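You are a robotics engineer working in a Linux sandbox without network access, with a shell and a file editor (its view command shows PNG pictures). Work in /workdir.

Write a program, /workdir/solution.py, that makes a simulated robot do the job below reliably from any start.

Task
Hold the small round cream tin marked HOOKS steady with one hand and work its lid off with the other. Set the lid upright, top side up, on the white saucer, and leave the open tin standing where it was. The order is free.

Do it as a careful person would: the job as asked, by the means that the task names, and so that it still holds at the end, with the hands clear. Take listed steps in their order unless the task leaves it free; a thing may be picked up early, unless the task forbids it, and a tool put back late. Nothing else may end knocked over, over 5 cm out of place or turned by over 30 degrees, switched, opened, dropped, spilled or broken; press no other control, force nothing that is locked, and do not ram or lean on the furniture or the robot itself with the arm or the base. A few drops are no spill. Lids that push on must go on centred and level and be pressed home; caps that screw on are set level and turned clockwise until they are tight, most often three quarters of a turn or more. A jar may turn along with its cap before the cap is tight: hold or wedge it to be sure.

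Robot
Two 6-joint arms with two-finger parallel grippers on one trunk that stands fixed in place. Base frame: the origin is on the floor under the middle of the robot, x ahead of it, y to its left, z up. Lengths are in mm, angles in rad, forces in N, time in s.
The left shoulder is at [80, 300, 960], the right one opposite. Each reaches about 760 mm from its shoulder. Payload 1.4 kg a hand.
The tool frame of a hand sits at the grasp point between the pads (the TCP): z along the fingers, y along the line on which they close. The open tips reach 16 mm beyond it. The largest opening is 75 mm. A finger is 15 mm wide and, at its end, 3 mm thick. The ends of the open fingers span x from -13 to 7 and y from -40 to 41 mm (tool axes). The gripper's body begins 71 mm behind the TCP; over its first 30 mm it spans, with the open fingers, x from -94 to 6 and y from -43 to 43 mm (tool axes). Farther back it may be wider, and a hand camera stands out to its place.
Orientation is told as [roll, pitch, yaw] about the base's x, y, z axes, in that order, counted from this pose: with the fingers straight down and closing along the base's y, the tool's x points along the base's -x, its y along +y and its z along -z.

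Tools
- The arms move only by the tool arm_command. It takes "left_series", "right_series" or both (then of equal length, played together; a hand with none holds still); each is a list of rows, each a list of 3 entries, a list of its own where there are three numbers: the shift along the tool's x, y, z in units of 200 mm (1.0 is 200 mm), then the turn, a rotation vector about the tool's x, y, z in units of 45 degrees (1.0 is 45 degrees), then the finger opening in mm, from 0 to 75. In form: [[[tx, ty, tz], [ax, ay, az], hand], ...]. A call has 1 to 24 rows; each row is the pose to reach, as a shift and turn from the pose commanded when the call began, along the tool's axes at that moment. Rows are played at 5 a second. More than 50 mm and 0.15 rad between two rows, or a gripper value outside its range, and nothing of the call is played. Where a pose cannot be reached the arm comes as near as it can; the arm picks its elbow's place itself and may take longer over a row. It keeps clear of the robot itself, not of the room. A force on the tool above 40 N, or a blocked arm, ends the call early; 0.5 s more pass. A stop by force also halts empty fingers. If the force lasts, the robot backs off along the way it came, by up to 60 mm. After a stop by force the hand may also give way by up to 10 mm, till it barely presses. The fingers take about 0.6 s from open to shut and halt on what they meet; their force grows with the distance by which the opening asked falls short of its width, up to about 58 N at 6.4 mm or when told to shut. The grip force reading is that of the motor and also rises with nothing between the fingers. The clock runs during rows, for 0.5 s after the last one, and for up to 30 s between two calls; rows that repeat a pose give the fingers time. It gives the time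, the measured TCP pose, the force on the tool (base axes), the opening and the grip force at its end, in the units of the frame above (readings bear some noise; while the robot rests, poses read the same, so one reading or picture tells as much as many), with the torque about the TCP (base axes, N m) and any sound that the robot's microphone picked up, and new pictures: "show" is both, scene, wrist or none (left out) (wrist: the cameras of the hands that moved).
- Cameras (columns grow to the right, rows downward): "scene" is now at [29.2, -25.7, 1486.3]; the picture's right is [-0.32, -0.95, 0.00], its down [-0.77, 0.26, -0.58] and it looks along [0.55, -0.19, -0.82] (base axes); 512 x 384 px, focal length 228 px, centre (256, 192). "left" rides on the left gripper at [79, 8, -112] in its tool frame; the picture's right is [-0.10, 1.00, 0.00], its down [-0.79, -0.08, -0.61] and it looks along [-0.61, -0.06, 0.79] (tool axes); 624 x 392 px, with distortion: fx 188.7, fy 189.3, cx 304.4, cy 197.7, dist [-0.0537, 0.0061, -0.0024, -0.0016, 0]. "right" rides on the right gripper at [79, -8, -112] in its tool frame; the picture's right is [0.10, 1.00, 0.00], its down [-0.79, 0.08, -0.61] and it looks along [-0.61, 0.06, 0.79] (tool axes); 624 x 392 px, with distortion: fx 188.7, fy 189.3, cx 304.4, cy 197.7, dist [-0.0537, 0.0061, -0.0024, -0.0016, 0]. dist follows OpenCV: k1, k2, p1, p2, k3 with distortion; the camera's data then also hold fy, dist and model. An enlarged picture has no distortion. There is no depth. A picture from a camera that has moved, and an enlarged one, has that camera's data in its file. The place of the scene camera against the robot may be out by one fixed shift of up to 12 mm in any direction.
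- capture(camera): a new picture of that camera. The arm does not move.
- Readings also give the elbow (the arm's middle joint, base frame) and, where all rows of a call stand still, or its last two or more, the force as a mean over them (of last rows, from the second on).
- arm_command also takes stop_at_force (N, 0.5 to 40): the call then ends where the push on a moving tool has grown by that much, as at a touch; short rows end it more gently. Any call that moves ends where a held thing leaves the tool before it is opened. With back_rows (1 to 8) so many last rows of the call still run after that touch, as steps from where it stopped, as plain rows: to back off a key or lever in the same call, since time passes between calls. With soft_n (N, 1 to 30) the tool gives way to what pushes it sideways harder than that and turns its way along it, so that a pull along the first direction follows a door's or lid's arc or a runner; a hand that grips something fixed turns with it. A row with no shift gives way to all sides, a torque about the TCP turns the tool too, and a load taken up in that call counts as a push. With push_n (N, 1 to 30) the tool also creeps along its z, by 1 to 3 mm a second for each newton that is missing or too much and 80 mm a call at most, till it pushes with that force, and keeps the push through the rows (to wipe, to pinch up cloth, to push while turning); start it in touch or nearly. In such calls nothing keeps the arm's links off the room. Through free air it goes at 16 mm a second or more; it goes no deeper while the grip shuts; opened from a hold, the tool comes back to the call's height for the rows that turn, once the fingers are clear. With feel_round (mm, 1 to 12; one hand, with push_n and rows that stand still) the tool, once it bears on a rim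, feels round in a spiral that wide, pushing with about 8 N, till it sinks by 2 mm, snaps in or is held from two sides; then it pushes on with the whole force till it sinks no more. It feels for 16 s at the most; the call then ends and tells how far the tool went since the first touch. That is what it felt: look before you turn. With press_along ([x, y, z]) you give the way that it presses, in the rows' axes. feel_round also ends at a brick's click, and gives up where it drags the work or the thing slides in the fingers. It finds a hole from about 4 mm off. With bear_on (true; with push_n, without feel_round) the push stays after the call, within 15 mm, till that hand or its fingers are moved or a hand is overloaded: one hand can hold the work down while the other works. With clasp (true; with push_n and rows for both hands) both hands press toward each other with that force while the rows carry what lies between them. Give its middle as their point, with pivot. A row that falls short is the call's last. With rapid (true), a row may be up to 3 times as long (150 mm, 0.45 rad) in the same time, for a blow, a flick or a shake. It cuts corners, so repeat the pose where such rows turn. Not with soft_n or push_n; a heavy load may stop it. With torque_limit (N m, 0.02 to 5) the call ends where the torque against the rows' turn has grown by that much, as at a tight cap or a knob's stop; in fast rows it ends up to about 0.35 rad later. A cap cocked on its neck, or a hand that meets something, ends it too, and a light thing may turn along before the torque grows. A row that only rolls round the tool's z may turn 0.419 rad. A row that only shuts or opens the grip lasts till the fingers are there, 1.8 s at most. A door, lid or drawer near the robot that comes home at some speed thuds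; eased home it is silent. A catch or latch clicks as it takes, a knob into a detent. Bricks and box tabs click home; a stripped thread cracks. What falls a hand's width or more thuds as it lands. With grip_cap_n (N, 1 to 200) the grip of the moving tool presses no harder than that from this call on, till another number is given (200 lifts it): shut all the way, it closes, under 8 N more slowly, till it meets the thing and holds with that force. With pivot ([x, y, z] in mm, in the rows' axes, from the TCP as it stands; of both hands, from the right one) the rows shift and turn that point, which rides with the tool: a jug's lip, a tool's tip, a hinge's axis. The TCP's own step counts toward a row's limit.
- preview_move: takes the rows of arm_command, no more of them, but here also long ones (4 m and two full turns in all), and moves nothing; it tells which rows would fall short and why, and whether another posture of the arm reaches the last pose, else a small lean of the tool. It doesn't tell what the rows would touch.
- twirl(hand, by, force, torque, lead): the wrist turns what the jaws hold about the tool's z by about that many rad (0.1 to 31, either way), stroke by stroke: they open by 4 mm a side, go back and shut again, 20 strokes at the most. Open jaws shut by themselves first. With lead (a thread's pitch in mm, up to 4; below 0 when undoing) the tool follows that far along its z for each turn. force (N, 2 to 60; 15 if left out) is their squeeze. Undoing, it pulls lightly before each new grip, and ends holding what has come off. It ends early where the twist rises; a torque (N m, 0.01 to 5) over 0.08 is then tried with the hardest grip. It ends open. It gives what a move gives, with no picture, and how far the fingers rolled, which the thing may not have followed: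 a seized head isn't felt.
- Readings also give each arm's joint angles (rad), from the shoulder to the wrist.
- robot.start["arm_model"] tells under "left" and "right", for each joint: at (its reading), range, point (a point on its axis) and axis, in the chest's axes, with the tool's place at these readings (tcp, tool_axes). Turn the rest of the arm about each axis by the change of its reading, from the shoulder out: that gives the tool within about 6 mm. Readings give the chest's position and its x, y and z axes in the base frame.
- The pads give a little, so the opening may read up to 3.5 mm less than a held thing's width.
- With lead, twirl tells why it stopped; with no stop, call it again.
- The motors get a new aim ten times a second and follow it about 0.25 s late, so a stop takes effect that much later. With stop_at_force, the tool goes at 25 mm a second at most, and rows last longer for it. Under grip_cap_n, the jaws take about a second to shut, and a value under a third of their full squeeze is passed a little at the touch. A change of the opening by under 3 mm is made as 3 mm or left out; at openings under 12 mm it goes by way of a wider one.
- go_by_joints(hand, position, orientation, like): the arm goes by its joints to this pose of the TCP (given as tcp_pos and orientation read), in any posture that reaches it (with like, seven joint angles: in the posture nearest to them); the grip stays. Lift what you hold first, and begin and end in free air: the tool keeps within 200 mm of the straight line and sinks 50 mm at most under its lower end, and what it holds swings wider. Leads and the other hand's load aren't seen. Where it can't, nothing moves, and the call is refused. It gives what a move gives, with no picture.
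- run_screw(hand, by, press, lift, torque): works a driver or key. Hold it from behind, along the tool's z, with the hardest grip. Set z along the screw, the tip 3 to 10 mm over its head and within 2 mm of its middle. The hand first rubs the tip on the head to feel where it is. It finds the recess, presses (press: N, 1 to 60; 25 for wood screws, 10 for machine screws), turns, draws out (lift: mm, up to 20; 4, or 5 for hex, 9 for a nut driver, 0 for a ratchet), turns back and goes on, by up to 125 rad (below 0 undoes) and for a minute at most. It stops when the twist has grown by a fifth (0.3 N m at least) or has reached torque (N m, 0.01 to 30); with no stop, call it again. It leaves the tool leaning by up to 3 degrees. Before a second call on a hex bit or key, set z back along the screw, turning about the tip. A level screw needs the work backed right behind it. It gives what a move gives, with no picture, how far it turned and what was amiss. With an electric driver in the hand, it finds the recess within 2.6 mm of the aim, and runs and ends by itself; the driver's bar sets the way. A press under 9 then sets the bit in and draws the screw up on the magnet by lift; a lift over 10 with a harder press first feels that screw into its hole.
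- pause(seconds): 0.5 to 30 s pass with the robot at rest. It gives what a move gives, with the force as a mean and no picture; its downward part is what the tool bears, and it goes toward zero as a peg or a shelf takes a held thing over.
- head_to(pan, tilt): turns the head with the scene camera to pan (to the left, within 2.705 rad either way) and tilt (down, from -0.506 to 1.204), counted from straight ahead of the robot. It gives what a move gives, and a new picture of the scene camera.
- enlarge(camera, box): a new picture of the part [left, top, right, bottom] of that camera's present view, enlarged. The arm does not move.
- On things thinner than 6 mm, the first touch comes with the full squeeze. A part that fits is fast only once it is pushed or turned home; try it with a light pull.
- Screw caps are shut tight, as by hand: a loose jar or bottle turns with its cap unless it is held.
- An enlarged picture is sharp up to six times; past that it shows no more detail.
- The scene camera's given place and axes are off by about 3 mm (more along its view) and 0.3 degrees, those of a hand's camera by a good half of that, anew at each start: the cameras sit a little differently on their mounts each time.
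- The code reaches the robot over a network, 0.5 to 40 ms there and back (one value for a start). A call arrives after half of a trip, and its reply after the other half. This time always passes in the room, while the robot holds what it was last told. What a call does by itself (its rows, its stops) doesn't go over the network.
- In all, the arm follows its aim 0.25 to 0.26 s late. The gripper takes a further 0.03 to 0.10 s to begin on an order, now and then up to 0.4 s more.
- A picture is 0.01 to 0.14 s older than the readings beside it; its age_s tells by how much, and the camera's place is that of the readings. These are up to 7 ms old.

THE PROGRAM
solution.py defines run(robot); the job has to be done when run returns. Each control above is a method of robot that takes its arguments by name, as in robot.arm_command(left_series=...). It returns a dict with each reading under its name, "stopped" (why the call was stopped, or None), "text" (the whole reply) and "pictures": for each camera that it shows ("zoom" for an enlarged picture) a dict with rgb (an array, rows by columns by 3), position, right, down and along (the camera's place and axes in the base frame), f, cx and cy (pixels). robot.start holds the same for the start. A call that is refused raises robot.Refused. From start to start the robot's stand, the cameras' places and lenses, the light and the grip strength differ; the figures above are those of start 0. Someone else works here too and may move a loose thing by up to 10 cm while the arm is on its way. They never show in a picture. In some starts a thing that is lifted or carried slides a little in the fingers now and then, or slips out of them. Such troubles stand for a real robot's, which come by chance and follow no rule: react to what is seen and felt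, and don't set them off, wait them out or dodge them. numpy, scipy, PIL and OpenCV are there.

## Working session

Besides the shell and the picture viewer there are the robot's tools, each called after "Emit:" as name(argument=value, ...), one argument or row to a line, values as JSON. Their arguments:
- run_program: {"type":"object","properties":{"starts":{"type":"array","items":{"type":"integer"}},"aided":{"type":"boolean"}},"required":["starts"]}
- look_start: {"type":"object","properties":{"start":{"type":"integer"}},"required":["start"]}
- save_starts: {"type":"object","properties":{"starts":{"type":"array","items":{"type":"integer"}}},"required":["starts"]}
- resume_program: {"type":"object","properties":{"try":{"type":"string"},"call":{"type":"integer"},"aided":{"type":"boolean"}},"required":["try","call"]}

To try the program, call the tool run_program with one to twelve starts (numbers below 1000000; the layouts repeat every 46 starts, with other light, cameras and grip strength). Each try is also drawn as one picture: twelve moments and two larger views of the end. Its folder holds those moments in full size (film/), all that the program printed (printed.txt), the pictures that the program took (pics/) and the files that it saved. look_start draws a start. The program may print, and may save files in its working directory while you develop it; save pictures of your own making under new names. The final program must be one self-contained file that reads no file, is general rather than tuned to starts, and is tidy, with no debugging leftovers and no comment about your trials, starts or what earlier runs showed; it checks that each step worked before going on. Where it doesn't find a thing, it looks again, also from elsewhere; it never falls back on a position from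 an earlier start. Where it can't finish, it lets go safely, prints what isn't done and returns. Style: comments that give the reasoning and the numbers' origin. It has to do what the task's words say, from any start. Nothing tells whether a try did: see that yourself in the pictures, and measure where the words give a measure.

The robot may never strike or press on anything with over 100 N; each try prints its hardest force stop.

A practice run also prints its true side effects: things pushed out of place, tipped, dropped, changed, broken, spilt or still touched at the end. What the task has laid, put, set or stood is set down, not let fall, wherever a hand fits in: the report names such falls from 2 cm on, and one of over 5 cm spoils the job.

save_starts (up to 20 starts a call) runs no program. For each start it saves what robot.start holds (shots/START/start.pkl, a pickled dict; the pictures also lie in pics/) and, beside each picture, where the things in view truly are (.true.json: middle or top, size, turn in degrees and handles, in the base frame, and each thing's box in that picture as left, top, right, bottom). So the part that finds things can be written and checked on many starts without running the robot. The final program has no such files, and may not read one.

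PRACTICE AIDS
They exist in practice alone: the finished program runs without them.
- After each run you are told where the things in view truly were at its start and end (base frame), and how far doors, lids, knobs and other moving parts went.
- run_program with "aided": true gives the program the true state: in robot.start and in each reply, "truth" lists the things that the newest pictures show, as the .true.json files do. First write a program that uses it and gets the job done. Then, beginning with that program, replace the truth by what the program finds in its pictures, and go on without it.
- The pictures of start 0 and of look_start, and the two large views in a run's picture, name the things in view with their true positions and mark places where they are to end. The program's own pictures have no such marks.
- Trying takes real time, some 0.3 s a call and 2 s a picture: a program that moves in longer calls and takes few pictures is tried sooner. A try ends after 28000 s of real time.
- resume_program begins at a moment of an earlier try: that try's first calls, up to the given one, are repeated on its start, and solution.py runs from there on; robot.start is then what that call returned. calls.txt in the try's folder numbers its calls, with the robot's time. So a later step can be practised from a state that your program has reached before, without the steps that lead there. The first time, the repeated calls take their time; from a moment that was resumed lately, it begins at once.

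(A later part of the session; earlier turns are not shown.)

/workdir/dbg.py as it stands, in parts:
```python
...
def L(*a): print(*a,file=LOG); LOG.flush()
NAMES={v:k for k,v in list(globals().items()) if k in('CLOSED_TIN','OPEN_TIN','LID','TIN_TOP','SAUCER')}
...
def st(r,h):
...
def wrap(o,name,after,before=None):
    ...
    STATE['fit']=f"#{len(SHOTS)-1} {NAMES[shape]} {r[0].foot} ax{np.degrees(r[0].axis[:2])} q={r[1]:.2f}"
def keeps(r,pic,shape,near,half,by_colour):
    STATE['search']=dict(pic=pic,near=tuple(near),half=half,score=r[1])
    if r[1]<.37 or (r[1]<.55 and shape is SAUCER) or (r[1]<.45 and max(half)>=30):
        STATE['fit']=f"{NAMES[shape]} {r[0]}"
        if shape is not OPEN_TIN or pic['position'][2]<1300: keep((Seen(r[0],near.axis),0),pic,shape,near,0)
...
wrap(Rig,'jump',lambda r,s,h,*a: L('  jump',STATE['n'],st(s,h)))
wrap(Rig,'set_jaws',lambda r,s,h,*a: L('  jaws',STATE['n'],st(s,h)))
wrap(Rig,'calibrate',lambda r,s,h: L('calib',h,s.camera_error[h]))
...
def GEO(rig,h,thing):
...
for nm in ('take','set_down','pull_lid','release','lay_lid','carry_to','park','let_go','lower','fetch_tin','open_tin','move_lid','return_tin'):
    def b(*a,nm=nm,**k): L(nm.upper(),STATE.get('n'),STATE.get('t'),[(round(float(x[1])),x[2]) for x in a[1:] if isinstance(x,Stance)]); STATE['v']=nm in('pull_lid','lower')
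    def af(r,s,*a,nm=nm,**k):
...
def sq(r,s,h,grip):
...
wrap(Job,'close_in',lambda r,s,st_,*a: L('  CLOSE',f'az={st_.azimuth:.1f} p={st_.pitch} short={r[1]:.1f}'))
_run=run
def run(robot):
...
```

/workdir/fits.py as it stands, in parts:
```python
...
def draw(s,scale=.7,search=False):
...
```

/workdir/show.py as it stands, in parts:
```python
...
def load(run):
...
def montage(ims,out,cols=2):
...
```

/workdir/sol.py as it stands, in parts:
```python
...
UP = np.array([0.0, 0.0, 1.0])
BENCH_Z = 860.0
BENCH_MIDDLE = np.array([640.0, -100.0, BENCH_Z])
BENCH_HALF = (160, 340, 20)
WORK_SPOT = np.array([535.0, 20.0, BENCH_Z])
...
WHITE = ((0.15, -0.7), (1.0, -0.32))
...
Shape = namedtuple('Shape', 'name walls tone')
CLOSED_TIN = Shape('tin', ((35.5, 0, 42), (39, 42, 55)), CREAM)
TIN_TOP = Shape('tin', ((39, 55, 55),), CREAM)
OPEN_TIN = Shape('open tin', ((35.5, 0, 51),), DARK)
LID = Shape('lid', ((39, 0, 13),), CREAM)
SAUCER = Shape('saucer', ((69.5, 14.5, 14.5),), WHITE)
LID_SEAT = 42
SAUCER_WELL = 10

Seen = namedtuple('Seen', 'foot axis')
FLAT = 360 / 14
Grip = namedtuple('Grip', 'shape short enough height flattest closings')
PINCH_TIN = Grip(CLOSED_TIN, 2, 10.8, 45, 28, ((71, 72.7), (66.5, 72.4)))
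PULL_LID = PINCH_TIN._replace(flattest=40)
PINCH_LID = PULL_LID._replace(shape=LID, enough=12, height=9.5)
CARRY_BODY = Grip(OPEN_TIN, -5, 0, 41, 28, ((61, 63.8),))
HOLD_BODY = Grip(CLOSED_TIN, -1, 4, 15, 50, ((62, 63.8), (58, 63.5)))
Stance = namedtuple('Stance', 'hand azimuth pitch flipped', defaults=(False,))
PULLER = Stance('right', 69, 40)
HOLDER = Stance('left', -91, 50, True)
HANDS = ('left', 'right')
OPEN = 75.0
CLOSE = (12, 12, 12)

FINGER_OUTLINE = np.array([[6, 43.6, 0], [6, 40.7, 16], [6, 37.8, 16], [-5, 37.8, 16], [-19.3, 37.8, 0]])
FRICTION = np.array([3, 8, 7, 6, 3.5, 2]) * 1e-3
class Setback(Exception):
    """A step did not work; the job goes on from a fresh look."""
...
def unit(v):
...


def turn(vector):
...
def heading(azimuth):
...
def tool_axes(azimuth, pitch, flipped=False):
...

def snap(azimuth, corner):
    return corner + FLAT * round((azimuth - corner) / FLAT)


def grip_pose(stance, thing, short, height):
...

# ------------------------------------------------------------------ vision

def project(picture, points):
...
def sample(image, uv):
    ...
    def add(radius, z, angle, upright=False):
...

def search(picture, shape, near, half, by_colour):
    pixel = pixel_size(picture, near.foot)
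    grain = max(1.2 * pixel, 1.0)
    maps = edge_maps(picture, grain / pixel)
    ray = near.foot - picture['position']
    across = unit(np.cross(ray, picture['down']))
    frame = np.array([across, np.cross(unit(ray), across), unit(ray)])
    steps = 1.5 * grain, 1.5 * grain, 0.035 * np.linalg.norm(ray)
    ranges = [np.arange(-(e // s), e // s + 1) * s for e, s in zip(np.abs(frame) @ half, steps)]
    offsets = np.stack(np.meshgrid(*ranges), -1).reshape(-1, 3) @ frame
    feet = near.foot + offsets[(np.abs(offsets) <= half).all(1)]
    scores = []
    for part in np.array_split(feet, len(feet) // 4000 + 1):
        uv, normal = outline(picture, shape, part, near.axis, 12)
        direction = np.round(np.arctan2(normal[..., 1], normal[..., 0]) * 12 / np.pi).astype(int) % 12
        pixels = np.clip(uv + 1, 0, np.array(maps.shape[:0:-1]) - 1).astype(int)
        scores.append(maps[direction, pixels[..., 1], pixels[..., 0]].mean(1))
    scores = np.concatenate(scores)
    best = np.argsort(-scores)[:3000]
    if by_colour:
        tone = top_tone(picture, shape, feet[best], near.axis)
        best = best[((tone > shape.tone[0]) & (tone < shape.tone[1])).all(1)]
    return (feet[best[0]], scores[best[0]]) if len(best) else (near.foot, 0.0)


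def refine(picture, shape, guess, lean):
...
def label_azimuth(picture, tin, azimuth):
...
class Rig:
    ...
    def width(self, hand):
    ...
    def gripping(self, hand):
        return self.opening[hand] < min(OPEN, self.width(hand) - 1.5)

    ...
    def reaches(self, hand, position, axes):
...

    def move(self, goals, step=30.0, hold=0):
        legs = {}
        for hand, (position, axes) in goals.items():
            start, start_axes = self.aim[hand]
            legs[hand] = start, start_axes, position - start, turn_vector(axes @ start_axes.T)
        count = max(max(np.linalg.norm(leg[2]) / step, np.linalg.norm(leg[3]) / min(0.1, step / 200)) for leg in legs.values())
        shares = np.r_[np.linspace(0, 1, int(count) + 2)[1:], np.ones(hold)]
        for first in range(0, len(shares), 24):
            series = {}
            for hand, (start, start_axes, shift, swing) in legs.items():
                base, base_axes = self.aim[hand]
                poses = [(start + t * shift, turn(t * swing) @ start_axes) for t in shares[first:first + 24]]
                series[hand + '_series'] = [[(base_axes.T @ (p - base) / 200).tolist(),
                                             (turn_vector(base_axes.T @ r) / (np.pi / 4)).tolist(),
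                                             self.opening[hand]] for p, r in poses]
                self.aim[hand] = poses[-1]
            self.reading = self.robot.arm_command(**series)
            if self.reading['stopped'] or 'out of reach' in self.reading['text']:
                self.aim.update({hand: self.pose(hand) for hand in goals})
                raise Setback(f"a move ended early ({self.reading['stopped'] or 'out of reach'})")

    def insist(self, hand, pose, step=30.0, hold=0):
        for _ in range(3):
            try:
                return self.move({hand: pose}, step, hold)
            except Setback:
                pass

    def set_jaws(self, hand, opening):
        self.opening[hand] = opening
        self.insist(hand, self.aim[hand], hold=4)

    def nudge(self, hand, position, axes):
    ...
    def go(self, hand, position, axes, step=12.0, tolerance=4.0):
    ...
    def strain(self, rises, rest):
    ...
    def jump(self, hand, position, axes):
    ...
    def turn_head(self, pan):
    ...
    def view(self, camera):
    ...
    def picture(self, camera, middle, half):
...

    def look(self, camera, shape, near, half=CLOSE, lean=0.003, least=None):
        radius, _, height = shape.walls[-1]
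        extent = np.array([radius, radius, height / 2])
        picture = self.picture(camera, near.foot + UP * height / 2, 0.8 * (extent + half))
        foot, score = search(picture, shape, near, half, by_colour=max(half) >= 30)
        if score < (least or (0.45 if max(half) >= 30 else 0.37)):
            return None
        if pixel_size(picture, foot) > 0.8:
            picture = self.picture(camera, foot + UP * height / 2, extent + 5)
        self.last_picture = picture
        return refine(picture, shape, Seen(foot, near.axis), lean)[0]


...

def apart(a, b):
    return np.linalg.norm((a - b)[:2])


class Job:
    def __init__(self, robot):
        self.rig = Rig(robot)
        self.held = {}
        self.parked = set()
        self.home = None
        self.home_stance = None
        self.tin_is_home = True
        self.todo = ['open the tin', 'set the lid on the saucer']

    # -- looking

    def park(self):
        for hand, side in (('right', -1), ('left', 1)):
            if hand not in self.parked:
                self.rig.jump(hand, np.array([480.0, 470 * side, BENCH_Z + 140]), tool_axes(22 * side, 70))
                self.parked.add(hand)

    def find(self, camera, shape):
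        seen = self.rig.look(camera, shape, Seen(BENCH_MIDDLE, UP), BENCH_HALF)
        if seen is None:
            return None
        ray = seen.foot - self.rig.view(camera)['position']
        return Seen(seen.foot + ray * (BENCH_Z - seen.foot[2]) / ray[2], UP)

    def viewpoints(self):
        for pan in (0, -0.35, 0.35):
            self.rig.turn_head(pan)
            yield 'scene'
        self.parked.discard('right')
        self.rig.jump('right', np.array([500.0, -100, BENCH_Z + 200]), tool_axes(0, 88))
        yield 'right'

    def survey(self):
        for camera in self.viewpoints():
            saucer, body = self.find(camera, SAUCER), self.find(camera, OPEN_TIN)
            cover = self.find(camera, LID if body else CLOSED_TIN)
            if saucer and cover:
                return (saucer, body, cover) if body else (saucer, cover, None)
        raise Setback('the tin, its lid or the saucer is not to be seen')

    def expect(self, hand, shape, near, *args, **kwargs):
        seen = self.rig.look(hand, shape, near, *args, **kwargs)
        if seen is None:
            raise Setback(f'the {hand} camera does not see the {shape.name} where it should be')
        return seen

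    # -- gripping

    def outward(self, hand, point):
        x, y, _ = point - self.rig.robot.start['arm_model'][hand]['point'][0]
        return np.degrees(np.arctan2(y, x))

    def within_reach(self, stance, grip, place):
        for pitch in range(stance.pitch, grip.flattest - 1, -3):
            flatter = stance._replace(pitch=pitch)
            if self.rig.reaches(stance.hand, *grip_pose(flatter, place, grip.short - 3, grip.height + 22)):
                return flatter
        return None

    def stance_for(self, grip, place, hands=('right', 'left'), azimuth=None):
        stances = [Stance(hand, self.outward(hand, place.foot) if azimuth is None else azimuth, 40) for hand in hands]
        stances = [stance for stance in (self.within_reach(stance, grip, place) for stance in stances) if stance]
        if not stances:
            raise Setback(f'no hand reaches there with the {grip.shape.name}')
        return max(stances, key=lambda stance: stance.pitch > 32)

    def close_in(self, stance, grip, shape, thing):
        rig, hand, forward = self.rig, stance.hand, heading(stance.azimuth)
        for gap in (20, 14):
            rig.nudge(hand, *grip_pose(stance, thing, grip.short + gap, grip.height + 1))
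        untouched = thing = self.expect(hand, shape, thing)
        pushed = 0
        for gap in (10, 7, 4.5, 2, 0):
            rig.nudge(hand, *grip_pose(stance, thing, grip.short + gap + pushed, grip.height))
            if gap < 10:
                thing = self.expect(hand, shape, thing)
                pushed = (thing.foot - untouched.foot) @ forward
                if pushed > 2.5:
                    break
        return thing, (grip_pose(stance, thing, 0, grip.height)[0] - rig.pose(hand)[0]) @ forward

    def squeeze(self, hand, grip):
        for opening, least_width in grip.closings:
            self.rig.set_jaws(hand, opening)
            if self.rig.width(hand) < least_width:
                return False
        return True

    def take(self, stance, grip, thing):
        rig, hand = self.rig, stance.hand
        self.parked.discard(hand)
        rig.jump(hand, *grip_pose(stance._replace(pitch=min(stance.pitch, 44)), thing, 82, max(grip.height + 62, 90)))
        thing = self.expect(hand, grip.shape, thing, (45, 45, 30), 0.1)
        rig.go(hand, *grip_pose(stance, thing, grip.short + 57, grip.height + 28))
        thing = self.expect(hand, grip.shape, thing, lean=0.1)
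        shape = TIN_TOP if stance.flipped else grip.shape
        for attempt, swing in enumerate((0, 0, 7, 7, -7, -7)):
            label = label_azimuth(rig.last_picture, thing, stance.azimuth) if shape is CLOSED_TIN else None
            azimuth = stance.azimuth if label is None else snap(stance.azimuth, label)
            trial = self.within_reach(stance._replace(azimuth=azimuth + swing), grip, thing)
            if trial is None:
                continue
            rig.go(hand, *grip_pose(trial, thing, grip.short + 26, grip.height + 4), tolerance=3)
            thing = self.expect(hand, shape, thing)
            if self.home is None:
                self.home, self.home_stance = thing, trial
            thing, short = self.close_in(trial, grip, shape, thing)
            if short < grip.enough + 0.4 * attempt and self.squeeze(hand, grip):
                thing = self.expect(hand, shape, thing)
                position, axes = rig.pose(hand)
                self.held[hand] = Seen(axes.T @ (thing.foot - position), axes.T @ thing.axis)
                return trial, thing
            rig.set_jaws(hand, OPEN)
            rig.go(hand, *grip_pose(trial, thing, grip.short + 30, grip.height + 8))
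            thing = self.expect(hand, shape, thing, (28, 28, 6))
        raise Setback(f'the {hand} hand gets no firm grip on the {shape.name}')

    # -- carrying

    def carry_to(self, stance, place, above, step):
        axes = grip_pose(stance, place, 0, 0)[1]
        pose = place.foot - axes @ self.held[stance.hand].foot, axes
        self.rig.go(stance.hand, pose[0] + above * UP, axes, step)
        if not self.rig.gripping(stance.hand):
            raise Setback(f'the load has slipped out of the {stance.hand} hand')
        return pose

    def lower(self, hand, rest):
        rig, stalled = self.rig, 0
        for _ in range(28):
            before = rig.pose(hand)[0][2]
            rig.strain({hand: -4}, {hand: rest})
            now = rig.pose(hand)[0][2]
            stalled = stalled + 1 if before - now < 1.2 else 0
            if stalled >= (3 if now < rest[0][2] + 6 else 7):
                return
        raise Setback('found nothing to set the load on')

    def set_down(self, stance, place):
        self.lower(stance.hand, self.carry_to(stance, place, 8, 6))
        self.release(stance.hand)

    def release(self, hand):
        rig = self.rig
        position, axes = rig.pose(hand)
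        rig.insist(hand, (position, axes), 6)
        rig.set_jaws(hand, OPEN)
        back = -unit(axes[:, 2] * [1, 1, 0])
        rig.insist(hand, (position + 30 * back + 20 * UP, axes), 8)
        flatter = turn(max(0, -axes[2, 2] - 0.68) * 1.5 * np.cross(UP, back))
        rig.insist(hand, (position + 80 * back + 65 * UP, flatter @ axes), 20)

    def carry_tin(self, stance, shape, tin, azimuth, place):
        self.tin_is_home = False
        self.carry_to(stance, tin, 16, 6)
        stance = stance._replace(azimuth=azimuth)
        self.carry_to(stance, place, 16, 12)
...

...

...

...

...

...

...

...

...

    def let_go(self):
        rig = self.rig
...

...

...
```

```bash
cd /workdir && cat fits.py; ls runs/025_start1 runs/025_start1/film | head -30
```

```text
import sys,pickle,glob
from sol import *
from show import montage
import sol
def draw(s,scale=.7,search=False):
    pic=s['search']['pic'] if search else s['pic']; im=pic['rgb'].copy(); sh=getattr(sol,s['name'])
    for g,c in ((s['guess'],(255,0,255)),(s['seen'],(0,255,255))):
        for u in outline(pic,sh,*g)[0]: cv2.circle(im,tuple(np.round(u-.5).astype(int)),1,c,-1)
    return cv2.resize(im,None,fx=scale,fy=scale,interpolation=cv2.INTER_AREA)
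if __name__=='__main__':
    S=pickle.load(open(glob.glob(f'runs/{sys.argv[1]}/shots.pkl')[0],'rb')); idx=[int(a) for a in sys.argv[3:]] or range(len(S)); ims=[]
    for i in idx:
        im=draw(S[i],.65 if len(idx)>4 else 1); cv2.putText(im,f"{i} {S[i]['name']} {S[i]['share']:.2f}",(4,14),0,0.5,(0,255,255),1); ims.append(im)
    montage(ims,'pics/v.png',int(sys.argv[2]))
runs/025_start1:
calls.txt
film
film.png
log.txt
pics
printed.txt
shots.pkl
solution.py

runs/025_start1/film:
00_0s.png
01_13s.png
02_32s.png
03_47s.png
04_66s.png
05_84s.png
06_97s.png
07_115s.png
08_130s.png
09_151s.png
10_176s.png
11_191s.png
```

```bash
cd /workdir && python3 - <<'EOF'
import pickle
from fits import *
S=pickle.load(open('runs/025_start2/shots.pkl','rb'))
S3=pickle.load(open('runs/025_start3/shots.pkl','rb'))
ims=[draw(S[71],.8),draw(S[72],.8,True),draw(S3[64],.8),draw(S3[65],.8)]
montage(ims,'pics/v.png',2)
EOF
grep -h "right #[0-9]* SAUCER" runs/02[1-5]*/log.txt | awk '{for(i=1;i<=NF;i++) if($i~/^sc=|^q=|^h=/) printf "%s ",$i; print ""}' | tr '\n' ';'
```

```text
q=0.67 sc=0.47 ;q=0.00 sc=0.41 ;q=0.94 sc=0.56 ;q=0.00 sc=0.44 ;q=0.58 sc=0.62 h=37.0 ;q=0.54 sc=0.64 h=37.5 ;q=0.67 sc=0.65 h=46.0 ;q=0.69 sc=0.66 h=43.0 ;q=0.73 sc=0.65 h=47.0 ;q=0.96 sc=0.68 h=42.1 ;q=0.62 sc=0.60 h=36.5 ;q=0.65 sc=0.63 h=36.3 ;q=0.73 sc=0.63 h=45.4 ;q=0.96 sc=0.61 h=42.7 ;q=0.00 sc=0.54 ;q=0.67 sc=0.57 h=24.1 ;q=0.62 sc=0.44 h=40.0 ;q=0.88 sc=0.56 h=44.9 ;q=0.83 sc=0.59 h=38.9 ;q=0.58 sc=0.62 h=49.3 ;q=0.71 sc=0.77 h=34.4 ;
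```

View /workdir/pics/v.png

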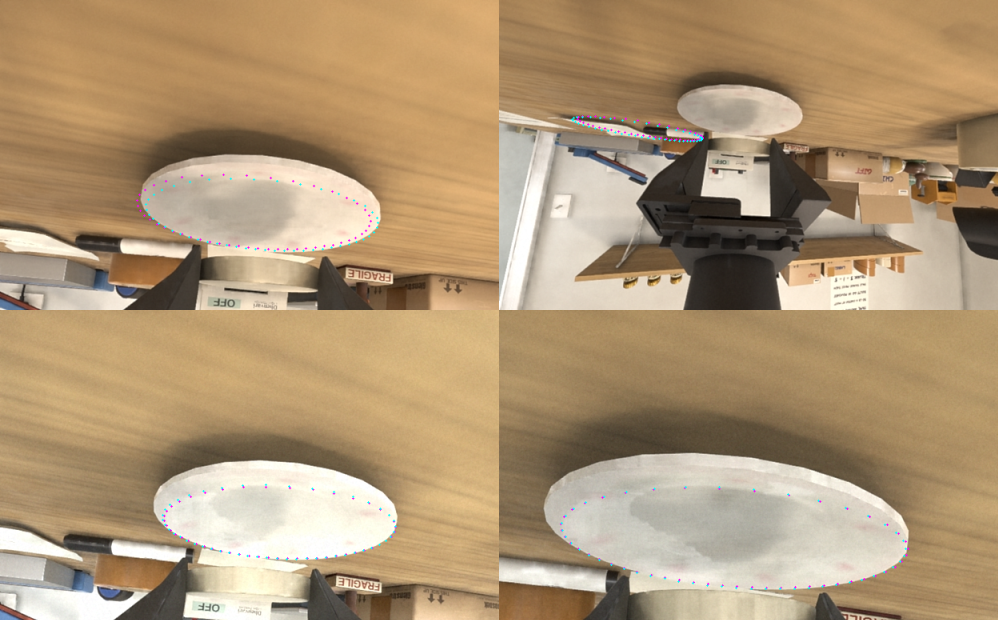

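```bash
cd /workdir && cat > t10.py <<'EOF'
import pickle,glob
from fits import *
P=[]
for f in sorted(glob.glob('runs/02[135]_*/shots.pkl')):
    for s in pickle.load(open(f,'rb')):
        if s['name']=='SAUCER' and s['search'] is not None: P.append((f[5:16],s))
H=[(f,s) for f,s in P if s['pic']['position'][2]<1200]; Sc=[(f,s) for f,s in P if s['pic']['position'][2]>1200][::8]
pickle.dump((H,Sc),open('saucers.pkl','wb'))
print(len(H),len(Sc))
for walls in (((69.5,14.5,14.5),),((69.5,12.5,15),),((69.5,11,15),),((69.5,9.5,15),),((70.5,11,15),)):
    sh=Shape('s',walls,WHITE); out=[]; ims=[]
    for f,s in H:
        q=s['search']
        if max(q['half'])>100: continue
        foot,sc=search(q['pic'],sh,Seen(*q['near']),q['half'],max(q['half'])>=30); seen,share=refine(q['pic'],sh,Seen(foot,q['near'][1]),.003)
        out.append((sc,share,*(seen.foot-q['near'][0])))
    o=np.array(out); z=[]
    for f,s in Sc:
        seen,share=refine(s['pic'],sh,Seen(*s['seen']),.003); t=[t for t in s['truth'] if 'saucer' in t['name']][0]; z.append((share,*(seen.foot-[*t['centre'][:2],860])))
    print(walls,'score',np.sort(o[:,0]).round(2)[[0,1,2,len(o)//2]],'share',o[:,1].mean().round(2),'dz',o[:,4].mean().round(1),o[:,4].std().round(1),'scene',np.median(z,0).round(1))
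EOF
python3 t10.py; python3 -c "
import json,glob
d=json.load(open(glob.glob('/workdir/shots/1/pics/*scene*.true.json')[0])); d=d if isinstance(d,list) else d.get('things',d)
print([t for t in d if 'saucer' in t['name']])"
```

```text
22 13
((69.5, 14.5, 14.5),) score [0.41 0.44 0.44 0.62] share 0.69 dz 1.5 2.7 scene [ 1.  -9.5  1.4 15.6]
((69.5, 12.5, 15),) score [0.31 0.31 0.32 0.58] share 0.64 dz -1.3 3.6 scene [ 0.7 -6.3  0.2 12.8]
((69.5, 11, 15),) score [0.3  0.3  0.31 0.56] share 0.62 dz -0.6 3.7 scene [ 0.9 -4.5 -0.7 13.2]
((69.5, 9.5, 15),) score [0.29 0.29 0.3  0.58] share 0.61 dz 0.3 4.1 scene [ 0.9 -7.3  0.9 13.8]
((70.5, 11, 15),) score [0.3  0.3  0.31 0.58] share 0.62 dz -1.1 3.6 scene [ 0.9  4.  -3.5  4.6]
[{'name': 'pink-rimmed saucer', 'centre': [630.0, -300.0, 868.0], 'size': [139.0, 139.0, 16.0], 'yaw': -90.0, 'tilt': 0, 'foot_top_z': [860.0, 875.0], 'box': [359, 165, 401, 195]}]
```

```bash
cd /workdir && cat > t11.py <<'EOF'
import pickle,glob,sol
from fits import *
H,Sc=pickle.load(open('saucers.pkl','rb'))
H=[(f,s) for f,s in H if max(s['search']['half'])<100]
ims=[]
for walls in (((69.5,14.5,14.5),),((69.5,11,15),),((70.5,11,15),)):
    sh=Shape('s',walls,WHITE); out=[]; sol.SAUCER=sh
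    for i,(f,s) in enumerate(H):
        q=s['search']; near=Seen(*q['near']); c=[]
        for t in (-6,-4,-2,0,2,4,6):
            ax=turn(np.radians(t)*q['pic']['right'])@near.axis
            c.append((*search(q['pic'],sh,Seen(near.foot,ax),(30,30,20),False)[::-1],ax,t))
        sc,foot,ax,t=max(c,key=lambda x:x[0]); seen,share=refine(q['pic'],sh,Seen(foot,ax),.03)
        out.append((sc,share,t,*(seen.foot-near.foot)))
        if walls[0]==(70.5,11,15) and i%3==0: ims.append(draw(dict(pic=q['pic'],name='SAUCER',guess=(foot,ax),seen=seen),.62))
    o=np.array(out); print(walls); print(' sc',o[:,0].round(2),'\n sh',o[:,1].round(2),'\n t',o[:,2],'\n dz',o[:,5].round(0))
montage(ims,'pics/v.png',3)
EOF
python3 t11.py
```

```text
((69.5, 14.5, 14.5),)
 sc [0.66 0.53 0.62 0.64 0.7  0.72 0.72 0.76 0.67 0.66 0.73 0.76 0.72 0.65
 0.65 0.74 0.79 0.64 0.77] 
 sh [0.71 0.77 0.67 0.54 0.81 0.75 0.71 0.58 0.67 0.62 0.77 0.67 0.77 0.58
 0.58 0.83 0.71 0.77 0.71] 
 t [ 6.  6.  0.  0. -2. -2. -2. -2. -2. -2. -4. -2. -4.  6.  6. -4. -4.  6.
  0.] 
 dz [10. -7.  4.  4. -0. -1.  1.  1.  9. -1. -1. -1.  0.  8.  8. -1. -0. 18.
  1.]
((69.5, 11, 15),)
 sc [0.48 0.45 0.53 0.56 0.65 0.66 0.74 0.76 0.55 0.56 0.69 0.7  0.64 0.56
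 0.56 0.7  0.66 0.61 0.69] 
 sh [0.69 0.63 0.56 0.49 0.69 0.69 0.73 0.69 0.56 0.58 0.73 0.73 0.74 0.69
 0.69 0.82 0.74 0.74 0.79] 
 t [ 6.  6.  4.  0.  0.  0.  0.  0.  2.  2. -2.  0. -2.  6.  6. -2. -2.  6.
  2.] 
 dz [ 9. -9.  7.  0. -1. -1.  0.  0.  7.  3. -1. -1.  0.  7.  7. -1.  0. 19.
  2.]
((70.5, 11, 15),)
 sc [0.49 0.42 0.54 0.56 0.68 0.66 0.69 0.7  0.57 0.57 0.75 0.67 0.73 0.54
 0.54 0.61 0.65 0.65 0.64] 
 sh [0.69 0.59 0.64 0.51 0.69 0.69 0.72 0.71 0.59 0.53 0.72 0.74 0.74 0.68
 0.68 0.79 0.78 0.77 0.76] 
 t [ 6.  6.  2.  2.  0.  0.  0. -2.  0.  2. -2.  0. -2.  6.  6. -2. -2.  2.
  2.] 
 dz [ 9. 15.  6.  5. -1. -2. -0. -0.  4.  1. -1. -2. -1.  6.  6. -2. -1. -5.
  2.]
```

View /workdir/pics/v.png

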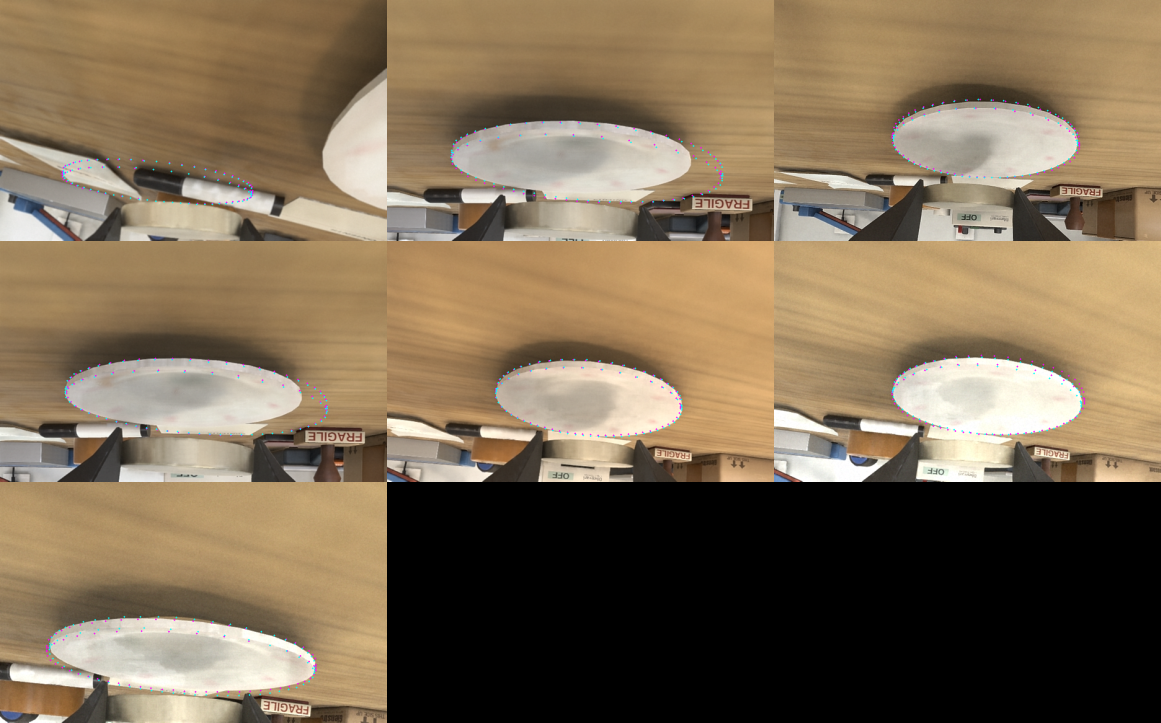

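```bash
cd /workdir && cat > t12.py <<'EOF'
import pickle,glob,sol
from fits import *
R=[];ims=[]
for f in sorted(glob.glob('runs/02[135]_*/shots.pkl')):
    last=None
    for s in pickle.load(open(f,'rb')):
        if s['name']=='SAUCER' and s['pic']['position'][2]>1300 and s['truth']:
            T={t['name']:t for t in s['truth']}; sc=[t for n,t in T.items() if 'saucer' in n]
            on='tin lid' in T and sc and apart(np.array(T['tin lid']['centre']),np.array(sc[0]['centre']))<40 and T['tin lid']['centre'][2]<885
            if on==last: continue
            last=on; pic=s['pic']; seen=Seen(*s['seen']); ray=seen.foot-pic['position']; foot=seen.foot+ray*(860-seen.foot[2])/ray[2]
            near=Seen(foot+10*UP,UP); ft,score=search(pic,LID,near,(30,30,12),False); fit,share=refine(pic,LID,Seen(ft,UP),.003)
            log=np.log(cv2.GaussianBlur(pic['rgb'].astype(np.float32),(0,0),1.5)+12); tones=np.dstack([log.mean(2),log[...,0]-log[...,2]])
            ring=np.array([heading(a) for a in range(0,360,15)])
            inner=np.median(sample(tones,project(pic,ft+13*UP+26*ring)),0); outer=np.median(sample(tones,project(pic,foot+14*UP+60*ring)),0)
            R.append((on,score,share,*(inner-outer)))
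            if len(ims)<8 and (on or len(ims)%2): ims.append(draw(dict(pic=pic,name='LID',guess=(ft,UP),seen=fit),.55))
R=np.array(R); np.set_printoptions(precision=2,suppress=True,linewidth=200)
for k in (0,1): print(k,'\n',R[R[:,0]==k][:,1:].T)
montage(ims,'pics/v.png',4)
EOF
python3 t12.py
```

```text
0 
 [[ 0.28  0.3   0.26  0.29  0.27  0.28  0.28  0.28  0.26  0.29  0.27  0.27  0.27  0.3   0.27  0.28  0.26  0.26]
 [ 0.2   0.53  0.25  0.14  0.11  0.31  0.26  0.49  0.1   0.17  0.11  0.41  0.28  0.12  0.26  0.47  0.21  0.09]
 [-0.01 -0.02 -0.02 -0.   -0.03  0.06 -0.01  0.   -0.02 -0.   -0.02 -0.01 -0.01 -0.04 -0.03 -0.01 -0.02 -0.03]
 [-0.    0.   -0.    0.    0.01 -0.01 -0.   -0.    0.    0.    0.01 -0.   -0.    0.02  0.    0.   -0.    0.01]]
1 
 [[ 0.55  0.73  0.66  0.54  0.62  0.61]
 [ 0.84  0.97  1.    0.68  0.93  0.95]
 [-0.11 -0.12 -0.08 -0.1  -0.1  -0.06]
 [ 0.13  0.14  0.14  0.13  0.14  0.13]]
```

View /workdir/pics/v.png

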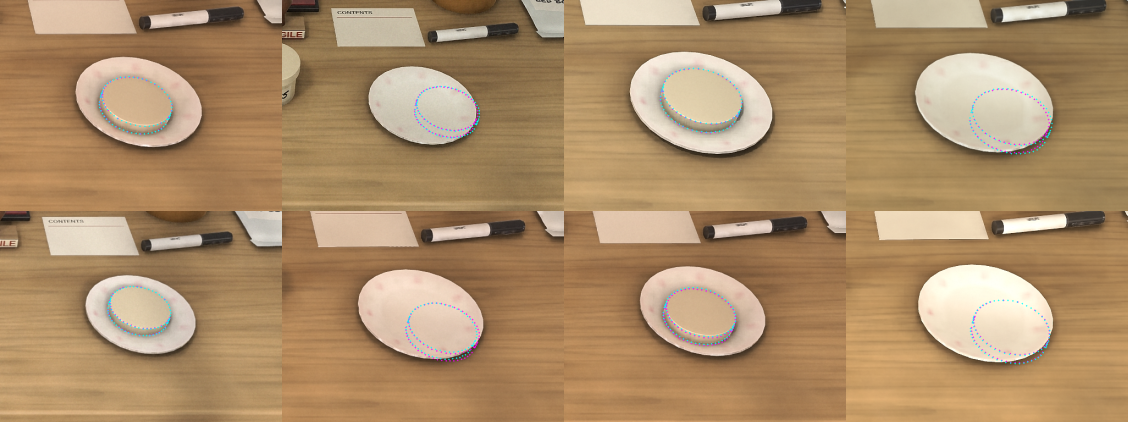

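```bash
cd /workdir && cp sol.py sol_v4.py && python3 - <<'EOF'
s=open('sol.py').read()
a=s.index("Seen = namedtuple"); b=s.index("FINGER_OUTLINE =")
s=s[:a]+'''Seen = namedtuple('Seen', 'foot axis')
Grip = namedtuple('Grip', 'shape short height pitch flipped facing period forces narrowest')
PINCH_TIN = Grip(CLOSED_TIN, 10.7, 47, 29, False, 0, 360 / 14, (6, 25), 69)
PULL_LID = PINCH_TIN._replace(height=46, pitch=40, forces=(6, 25, 200), narrowest=70)
PINCH_LID = PINCH_TIN._replace(shape=LID, height=9.5, pitch=40, forces=(4, 10))
CARRY_BODY = Grip(OPEN_TIN, -5, 43, 29, False, 22.5, 45, (25,), 63)
HOLD_BODY = Grip(CLOSED_TIN, -1, 15, 50, True, 22.5, 45, (25, 200), 63)
Stance = namedtuple('Stance', 'hand grip azimuth')
HOLDER = Stance('left', HOLD_BODY, -91)
PULLER = Stance('right', PULL_LID, 69)
WORK_LABEL = 18
HANDS = ('left', 'right')
OPEN, SHUT = 75.0, 55.0
CLOSE = (12, 12, 12)

'''+s[b:]
a=s.index("def snap("); b=s.index("# ------------------------------------------------------------------ vision")
s=s[:a]+'''def grip_pose(stance, thing, back=0, up=0):
    grip = stance.grip
    lean = turn(np.cross(UP, thing.axis))
    axes = lean @ tool_axes(stance.azimuth, grip.pitch, grip.flipped)
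    corner = [6, 0, 16] if grip.flipped else [-5, 0, 16]
    offset = (grip.height + up) * UP - (grip.short + back) * heading(stance.azimuth)
    return thing.foot + lean @ offset - axes @ corner, axes


def apart(a, b):
    return np.linalg.norm((a - b)[..., :2], axis=-1)


'''+s[b:]
s=s.replace("def search(picture, shape, near, half, by_colour):","def search(picture, shape, near, half, by_colour, avoid=None):")
s=s.replace("""    scores = []
    for part""","""    if avoid is not None:
        feet = feet[apart(feet, avoid) > 60]
    scores = []
    for part""")
s=s.replace("def move(self, goals, step=30.0, hold=0):","def move(self, goals, step=30.0, hold=0, **options):").replace("self.robot.arm_command(**series)","self.robot.arm_command(**series, **options)")
s=s.replace("""    def insist(self, hand, pose, step=30.0, hold=0):
        for _ in range(3):
            try:
                return self.move({hand: pose}, step, hold)""","""    def insist(self, hand, pose, *args, **options):
        for _ in range(3):
            try:
                return self.move({hand: pose}, *args, **options)""")
s=s.replace("""    def set_jaws(self, hand, opening):
        self.opening[hand] = opening
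        self.insist(hand, self.aim[hand], hold=4)""","""    def set_jaws(self, hand, opening, force=200):
        self.opening[hand] = opening
        self.insist(hand, self.aim[hand], hold=5, grip_cap_n=force)""")
s=s.replace("return self.opening[hand] < min(OPEN, self.width(hand) - 1.5)","return self.opening[hand] == SHUT and self.width(hand) > SHUT + 6")
s=s.replace("lean=0.003, least=None):","lean=0.003, least=None, avoid=None):").replace("by_colour=max(half) >= 30)","max(half) >= 30, avoid)")
a=s.index("def apart(a, b):\n    return np.linalg.norm((a - b)[:2])")
s=s[:a]+'''class Job:
    def __init__(self, robot):
        self.rig = Rig(robot)
        self.held = {}
        self.parked = set()
        self.label = None
        self.home = self.home_hand = self.home_label = None
        self.tin_is_home = True
        self.todo = ['open the tin', 'set the lid on the saucer']

    # -- looking

    def park(self):
        for hand, side in (('right', -1), ('left', 1)):
            if hand not in self.parked:
                self.rig.jump(hand, np.array([480.0, 470 * side, BENCH_Z + 140]), tool_axes(22 * side, 70))
                self.parked.add(hand)

    def find(self, camera, shape, middle=BENCH_MIDDLE, half=BENCH_HALF, avoid=None):
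        seen = self.rig.look(camera, shape, Seen(middle, UP), half, avoid=avoid)
        if seen is None:
            return None
        ray = seen.foot - self.rig.view(camera)['position']
        return Seen(seen.foot + ray * (middle[2] - seen.foot[2]) / ray[2], UP)

    def viewpoints(self):
        for pan in (0, -0.35, 0.35):
            self.rig.turn_head(pan)
            yield 'scene'
        self.parked.discard('right')
        self.rig.jump('right', np.array([500.0, -100, BENCH_Z + 200]), tool_axes(0, 88))
        yield 'right'

    def survey(self):
        for camera in self.viewpoints():
            saucer, tin = self.find(camera, SAUCER), self.find(camera, OPEN_TIN)
            if saucer and tin:
                lid = (self.find(camera, LID, saucer.foot + SAUCER_WELL * UP, (30, 30, 15))
                       or self.find(camera, LID, avoid=tin.foot))
                if lid:
                    return saucer, tin, lid
            elif saucer:
                tin = self.find(camera, CLOSED_TIN)
                if tin:
                    return saucer, tin, None
        raise Setback('the tin, its lid or the saucer is not to be seen')

    def expect(self, hand, shape, near, *args, **kwargs):
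        seen = self.rig.look(hand, shape, near, *args, **kwargs)
        if seen is None:
            raise Setback(f'the {hand} camera does not see the {shape.name} where it should be')
        return seen

    # -- gripping

    def outward(self, hand, point):
        x, y, _ = point - self.rig.robot.start['arm_model'][hand]['point'][0]
        return np.degrees(np.arctan2(y, x))

    def reachable(self, stances, place):
        for stance in stances:
            if self.rig.reaches(stance.hand, *grip_pose(stance, place, -3, 20)):
                return stance
        raise Setback(f'no hand reaches there with the {stances[0].grip.shape.name}')

    def stance_for(self, grip, place, hands=('right', 'left')):
        return self.reachable([Stance(hand, grip, self.outward(hand, place.foot)) for hand in hands], place)

    def square_up(self, stance, thing, swing):
        grip = stance.grip
        if grip.flipped:
            return stance
        self.label = None if grip.shape is LID else label_azimuth(self.rig.last_picture, thing, stance.azimuth)
        if self.label is None:
            azimuths = [stance.azimuth + swing, stance.azimuth]
        else:
            azimuths = self.label + grip.facing + grip.period * np.arange(-5, 6)
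            azimuths = sorted(azimuths, key=lambda azimuth: abs(azimuth - stance.azimuth))[:2]
        return self.reachable([stance._replace(azimuth=azimuth) for azimuth in azimuths], thing)

    def close_in(self, stance, shape, thing):
        rig, hand = self.rig, stance.hand
        for gaps in ((12, 6), (2.5, 0, 0), (0,), (0,), (0,)):
            for gap in gaps:
                rig.nudge(hand, *grip_pose(stance, thing, gap))
            thing = self.expect(hand, shape, thing)
            miss = grip_pose(stance, thing)[0] - rig.pose(hand)[0]
            if (np.abs([heading(stance.azimuth), heading(stance.azimuth + 90), UP] @ miss) < (1.4, 1.2, 2.5)).all():
                break
        return thing

    def squeeze(self, stance):
        for force in stance.grip.forces:
            self.rig.set_jaws(stance.hand, SHUT, force)
            if self.rig.width(stance.hand) < stance.grip.narrowest:
                return False
        return True

    def take(self, stance, thing):
        rig, hand, grip = self.rig, stance.hand, stance.grip
        self.parked.discard(hand)
        first = grip._replace(pitch=np.clip(grip.pitch, 36, 44), short=82, height=max(grip.height + 62, 90))
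        rig.jump(hand, *grip_pose(stance._replace(grip=first), thing))
        thing = self.expect(hand, grip.shape, thing, (45, 45, 30), 0.1)
        rig.go(hand, *grip_pose(stance, thing, 50, 28))
        thing = self.expect(hand, grip.shape, thing, lean=0.1)
        shape = TIN_TOP if grip.flipped else grip.shape
        for swing in (0, 0, 9, -9):
            trial = self.square_up(stance, thing, swing)
            rig.go(hand, *grip_pose(trial, thing, 20, 4), tolerance=3)
            thing = self.expect(hand, shape, thing)
            if self.home is None:
                self.home, self.home_hand, self.home_label = thing, hand, self.label
            thing = self.close_in(trial, shape, thing)
            if self.squeeze(trial):
                thing = self.expect(hand, shape, thing)
                position, axes = rig.pose(hand)
                self.held[hand] = Seen(axes.T @ (thing.foot - position), axes.T @ thing.axis)
                return trial, thing
            rig.set_jaws(hand, OPEN)
            rig.go(hand, *grip_pose(trial, thing, 22, 8))
            thing = self.expect(hand, shape, thing, (28, 28, 6))
        raise Setback(f'the {hand} hand gets no firm grip on the {shape.name}')

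    # -- carrying

    def carry_to(self, stance, place, above, step):
        axes = grip_pose(stance, place)[1]
        pose = place.foot - axes @ self.held[stance.hand].foot, axes
        self.rig.go(stance.hand, pose[0] + above * UP, axes, step)
        if not self.rig.gripping(stance.hand):
            raise Setback(f'the load has slipped out of the {stance.hand} hand')
        return pose

    def lower(self, hand, rest):
        rig, stalled = self.rig, 0
        for _ in range(28):
            before = rig.pose(hand)[0][2]
            rig.strain({hand: -4}, {hand: rest})
            now = rig.pose(hand)[0][2]
            stalled = stalled + 1 if before - now < 1.2 else 0
            if stalled >= (3 if now < rest[0][2] + 6 else 7):
                return
        raise Setback('found nothing to set the load on')

    def back_off(self, hand, back, up, step):
        position, axes = self.rig.aim[hand]
        way = -unit(axes[:, 2] * [1, 1, 0])
        flatter = turn(max(0, -axes[2, 2] - 0.68) * 1.5 * np.cross(UP, way) * (up > 30))
        self.rig.insist(hand, (position + back * way + up * UP, flatter @ axes), step)

    def unhand(self, hand):
        self.rig.insist(hand, self.rig.pose(hand), 6)
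        self.rig.set_jaws(hand, OPEN)
        self.back_off(hand, 34, 16, 8)

    def set_down(self, stance, place):
        rig, hand = self.rig, stance.hand
        for again in range(4):
            self.lower(hand, self.carry_to(stance, place, 8, 6))
            if again:
                rig.set_jaws(hand, OPEN)
                rig.set_jaws(hand, SHUT)
            self.unhand(hand)
            if stance.grip.short < 0:
                break
            rig.set_jaws(hand, SHUT, 10)
            if not rig.gripping(hand):
                rig.set_jaws(hand, OPEN)
                break
        else:
            raise Setback('the load sticks between the fingers')
        self.back_off(hand, 46, 49, 20)

    def carry_tin(self, stance, tin, place, label):
        self.tin_is_home = False
        outward = self.outward(stance.hand, place.foot)
        wanted = outward if None in (label, self.label) else stance.azimuth + label - self.label
        turned = self.reachable([stance._replace(azimuth=a) for a in np.linspace(wanted, outward, 5)], place)
        self.carry_to(stance, tin, 16, 6)
        self.carry_to(turned, place, 16, 12)
        self.set_down(turned, place)
        tin = self.expect(stance.hand, stance.grip.shape, place, (30, 30, 20))
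        self.tin_is_home = apart(tin.foot, self.home.foot) < 10

    def lay_lid(self, stance, saucer, bench):
        hand, grip = stance.hand, PINCH_LID
        place = Seen(np.r_[saucer.foot[:2], bench.foot[2]], bench.axis)
        self.carry_to(self.stance_for(grip, place, [hand]), place, 50, 18)
        place = self.expect(hand, SAUCER, place, (30, 30, 15), 0.03)
        self.set_down(self.stance_for(grip, place, [hand]), Seen(place.foot + SAUCER_WELL * UP, place.axis))

    def pull_lid(self):
        rig = self.rig
        rest = {hand: rig.pose(hand) for hand in HANDS}
        for _ in range(24):
            rig.strain({'left': -7, 'right': 7}, rest)
            parted = (rig.pose('right')[0] - rest['right'][0] - rig.pose('left')[0] + rest['left'][0])[2]
            if parted > 12:
                break
        else:
            raise Setback('the lid does not give')
        rig.move({'left': rest['left'], 'right': (rest['right'][0] + 26 * UP, rest['right'][1])}, 10)
        if not rig.gripping('left'):
            raise Setback('the tin has slipped out of the left hand')
        foot, axis = self.held['right']
        self.held['right'] = Seen(foot + LID_SEAT * axis, axis)

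    # -- the steps

    def fetch_tin(self, tin):
        stance, tin = self.take(self.stance_for(PINCH_TIN, tin), tin)
        self.carry_tin(stance, tin, Seen(np.r_[WORK_SPOT[:2], tin.foot[2]], tin.axis), WORK_LABEL)

    def open_tin(self, tin, saucer):
        self.take(HOLDER, tin)
        stance, tin = self.take(PULLER, tin)
        self.pull_lid()
        self.carry_to(stance, Seen(tin.foot + 85 * heading(HOLDER.azimuth), tin.axis), LID_SEAT + 24, 16)
        self.lay_lid(stance, saucer, tin)
        self.release('left')

    def move_lid(self, lid, saucer):
        stance, lid = self.take(self.stance_for(PINCH_LID, lid), lid)
        self.carry_to(stance, lid, 30, 8)
        self.lay_lid(stance, saucer, lid)

    def return_tin(self, tin):
        stance, tin = self.take(self.stance_for(CARRY_BODY, tin, [self.home_hand]), tin)
        self.carry_tin(stance, tin, self.home, self.home_label)

    def release(self, hand):
        self.unhand(hand)
        self.back_off(hand, 46, 49, 20)

'''+s[s.index("    def let_go(self):"):]
open('sol.py','w').write(s)

d=open('dbg.py').read()
d=d.replace("def keeps(r,pic,shape,near,half,by_colour):","def keeps(r,pic,shape,near,half,by_colour,avoid=None):")
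d=d.replace("(round(float(x[1])),x[2])","round(float(x.azimuth))")
d=d[:d.index("def sq(")]+'''def sq(r,s,st_):
    h=st_.hand; L('  SQ',h,NAMES[st_.grip.shape],r,s.rig.width(h))
    if not r: print('regrip',h,NAMES[st_.grip.shape],s.rig.width(h))
wrap(Job,'squeeze',sq)
wrap(globals(),'label_azimuth',lambda r,p,t,a: L('  label',r,a))
wrap(Job,'close_in',lambda r,s,st_,*a: L('  CLOSE',f'az={st_.azimuth:.1f} n={STATE["dn"]}',GEO(s.rig,st_.hand,r)))
'''+d[d.index("_run=run"):]
d=d.replace("lambda r,s,h,*a: L('  jaws',STATE['n'],st(s,h))","lambda r,s,h,*a: L('  jaws',STATE['n'],a,st(s,h))")
open('dbg.py','w').write(d)
EOF
cat > expF.py <<'EOF'

def TL():
    t=[t for t in STATE['truth'] if t['name']=='tin lid']
    return (np.array(t[0]['centre']),t[0]['yaw']) if t else (np.zeros(3),0)
def G(rig,h,thing):
    p,R=rig.pose(h); t=p+R@([6,0,16] if R[2,0]>0 else [-5,0,16]); f,a=thing; u=unit(R[:,2]-a*(R[:,2]@a))
    return np.array([(f-t)@u,(f-t)@np.cross(a,u),(t-f)@a])
def exp(self,stance,saucer,bench):
    rig=self.rig; h='right'; PICS=[]; REC=[]
    place=Seen(np.r_[saucer.foot[:2],bench.foot[2]],bench.axis)
    for d,above in (((0,0),45),((0,0),60),((-35,0),60),((-35,0),75),((-100,0),60),((-60,70),60),((-35,-90),60),((20,-70),60)):
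        p=Seen(place.foot+[*d,0],place.axis); self.carry_to(self.stance_for(PINCH_LID,p,[h]),p,above,18)
        pic=rig.picture(h,p.foot+7*UP,0.8*np.array([195,195,22])); PICS.append(dict(pic=pic,near=tuple(p),true=tuple(place),d=d,above=above,truth=STATE['truth'],pose=rig.pose(h),held=tuple(self.held[h])))
    pickle.dump(PICS,open('wide.pkl','wb'))
    spot=Seen(np.r_[560,saucer.foot[1]+140 if saucer.foot[1]<-260 else saucer.foot[1]-140,bench.foot[2]],bench.axis)
    st0=self.stance_for(PINCH_LID,spot,[h]); self.carry_to(st0,spot,40,18); self.set_down(st0,spot); self.release('left'); 
    thing=self.expect(h,LID,spot,(28,28,15),.05); rng=np.random.default_rng(int(abs(rig.camera_error[h][0])*1e6))
    for k in range(18):
      try:
        H=rng.choice([9.5,12]); S=rng.choice([10.7,12.5]); F=[(3,6,12,25),(6,25)][k%3==2]
        st_=Stance(h,PINCH_LID._replace(short=S,height=H),st0.azimuth+rng.uniform(-13,13))
        rig.go(h,*grip_pose(st_,thing,22,6),tolerance=3); thing=self.expect(h,LID,thing); p0,y0=TL()
        thing=self.close_in(st_,LID,thing); g0=G(rig,h,thing); p1,y1=TL(); out=[]
        for f in F:
            rig.set_jaws(h,SHUT,f); out.append((rig.width(h),rig.reading[h+'_grasp_force']))
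            if rig.width(h)<68: break
            if f==6:
                t=self.expect(h,LID,thing,(14,14,6)); out.append((G(rig,h,t)[0],-1))
        thing=self.expect(h,LID,thing,(28,28,6)); g1=G(rig,h,thing); res=''
        if rig.gripping(h):
            position,axes=rig.pose(h); self.held[h]=Seen(axes.T@(thing.foot-position),axes.T@thing.axis)
            try:
                self.carry_to(st_,thing,18,8); self.carry_to(st_,spot,18,8); res=f'carried {rig.width(h)}'; self.lower(h,self.carry_to(st_,spot,8,6)); 
            except Setback as e: res='LOST'
            self.unhand(h); thing=self.expect(h,LID,spot,(28,28,10))
        else: rig.set_jaws(h,OPEN)
        L('RES',f"ph={(st_.azimuth-y1)%(360/14):.0f}/{(st_.azimuth-y1)%18:.0f} g0={g0} push={apart(p1,p0):.0f} g1={g1}",' '.join('%.1f/%.0f'%o for o in out),res)
      except Setback as e:
        L('RES setback',e); rig.set_jaws(h,OPEN); self.back_off(h,30,20,10); thing=self.expect(h,LID,thing,(60,60,10))
    raise KeyError
Job.lay_lid=exp
EOF
python3 -c "import sol"; cat sol.py dbg.py expF.py > solution.py
```

```text
(no output)
```

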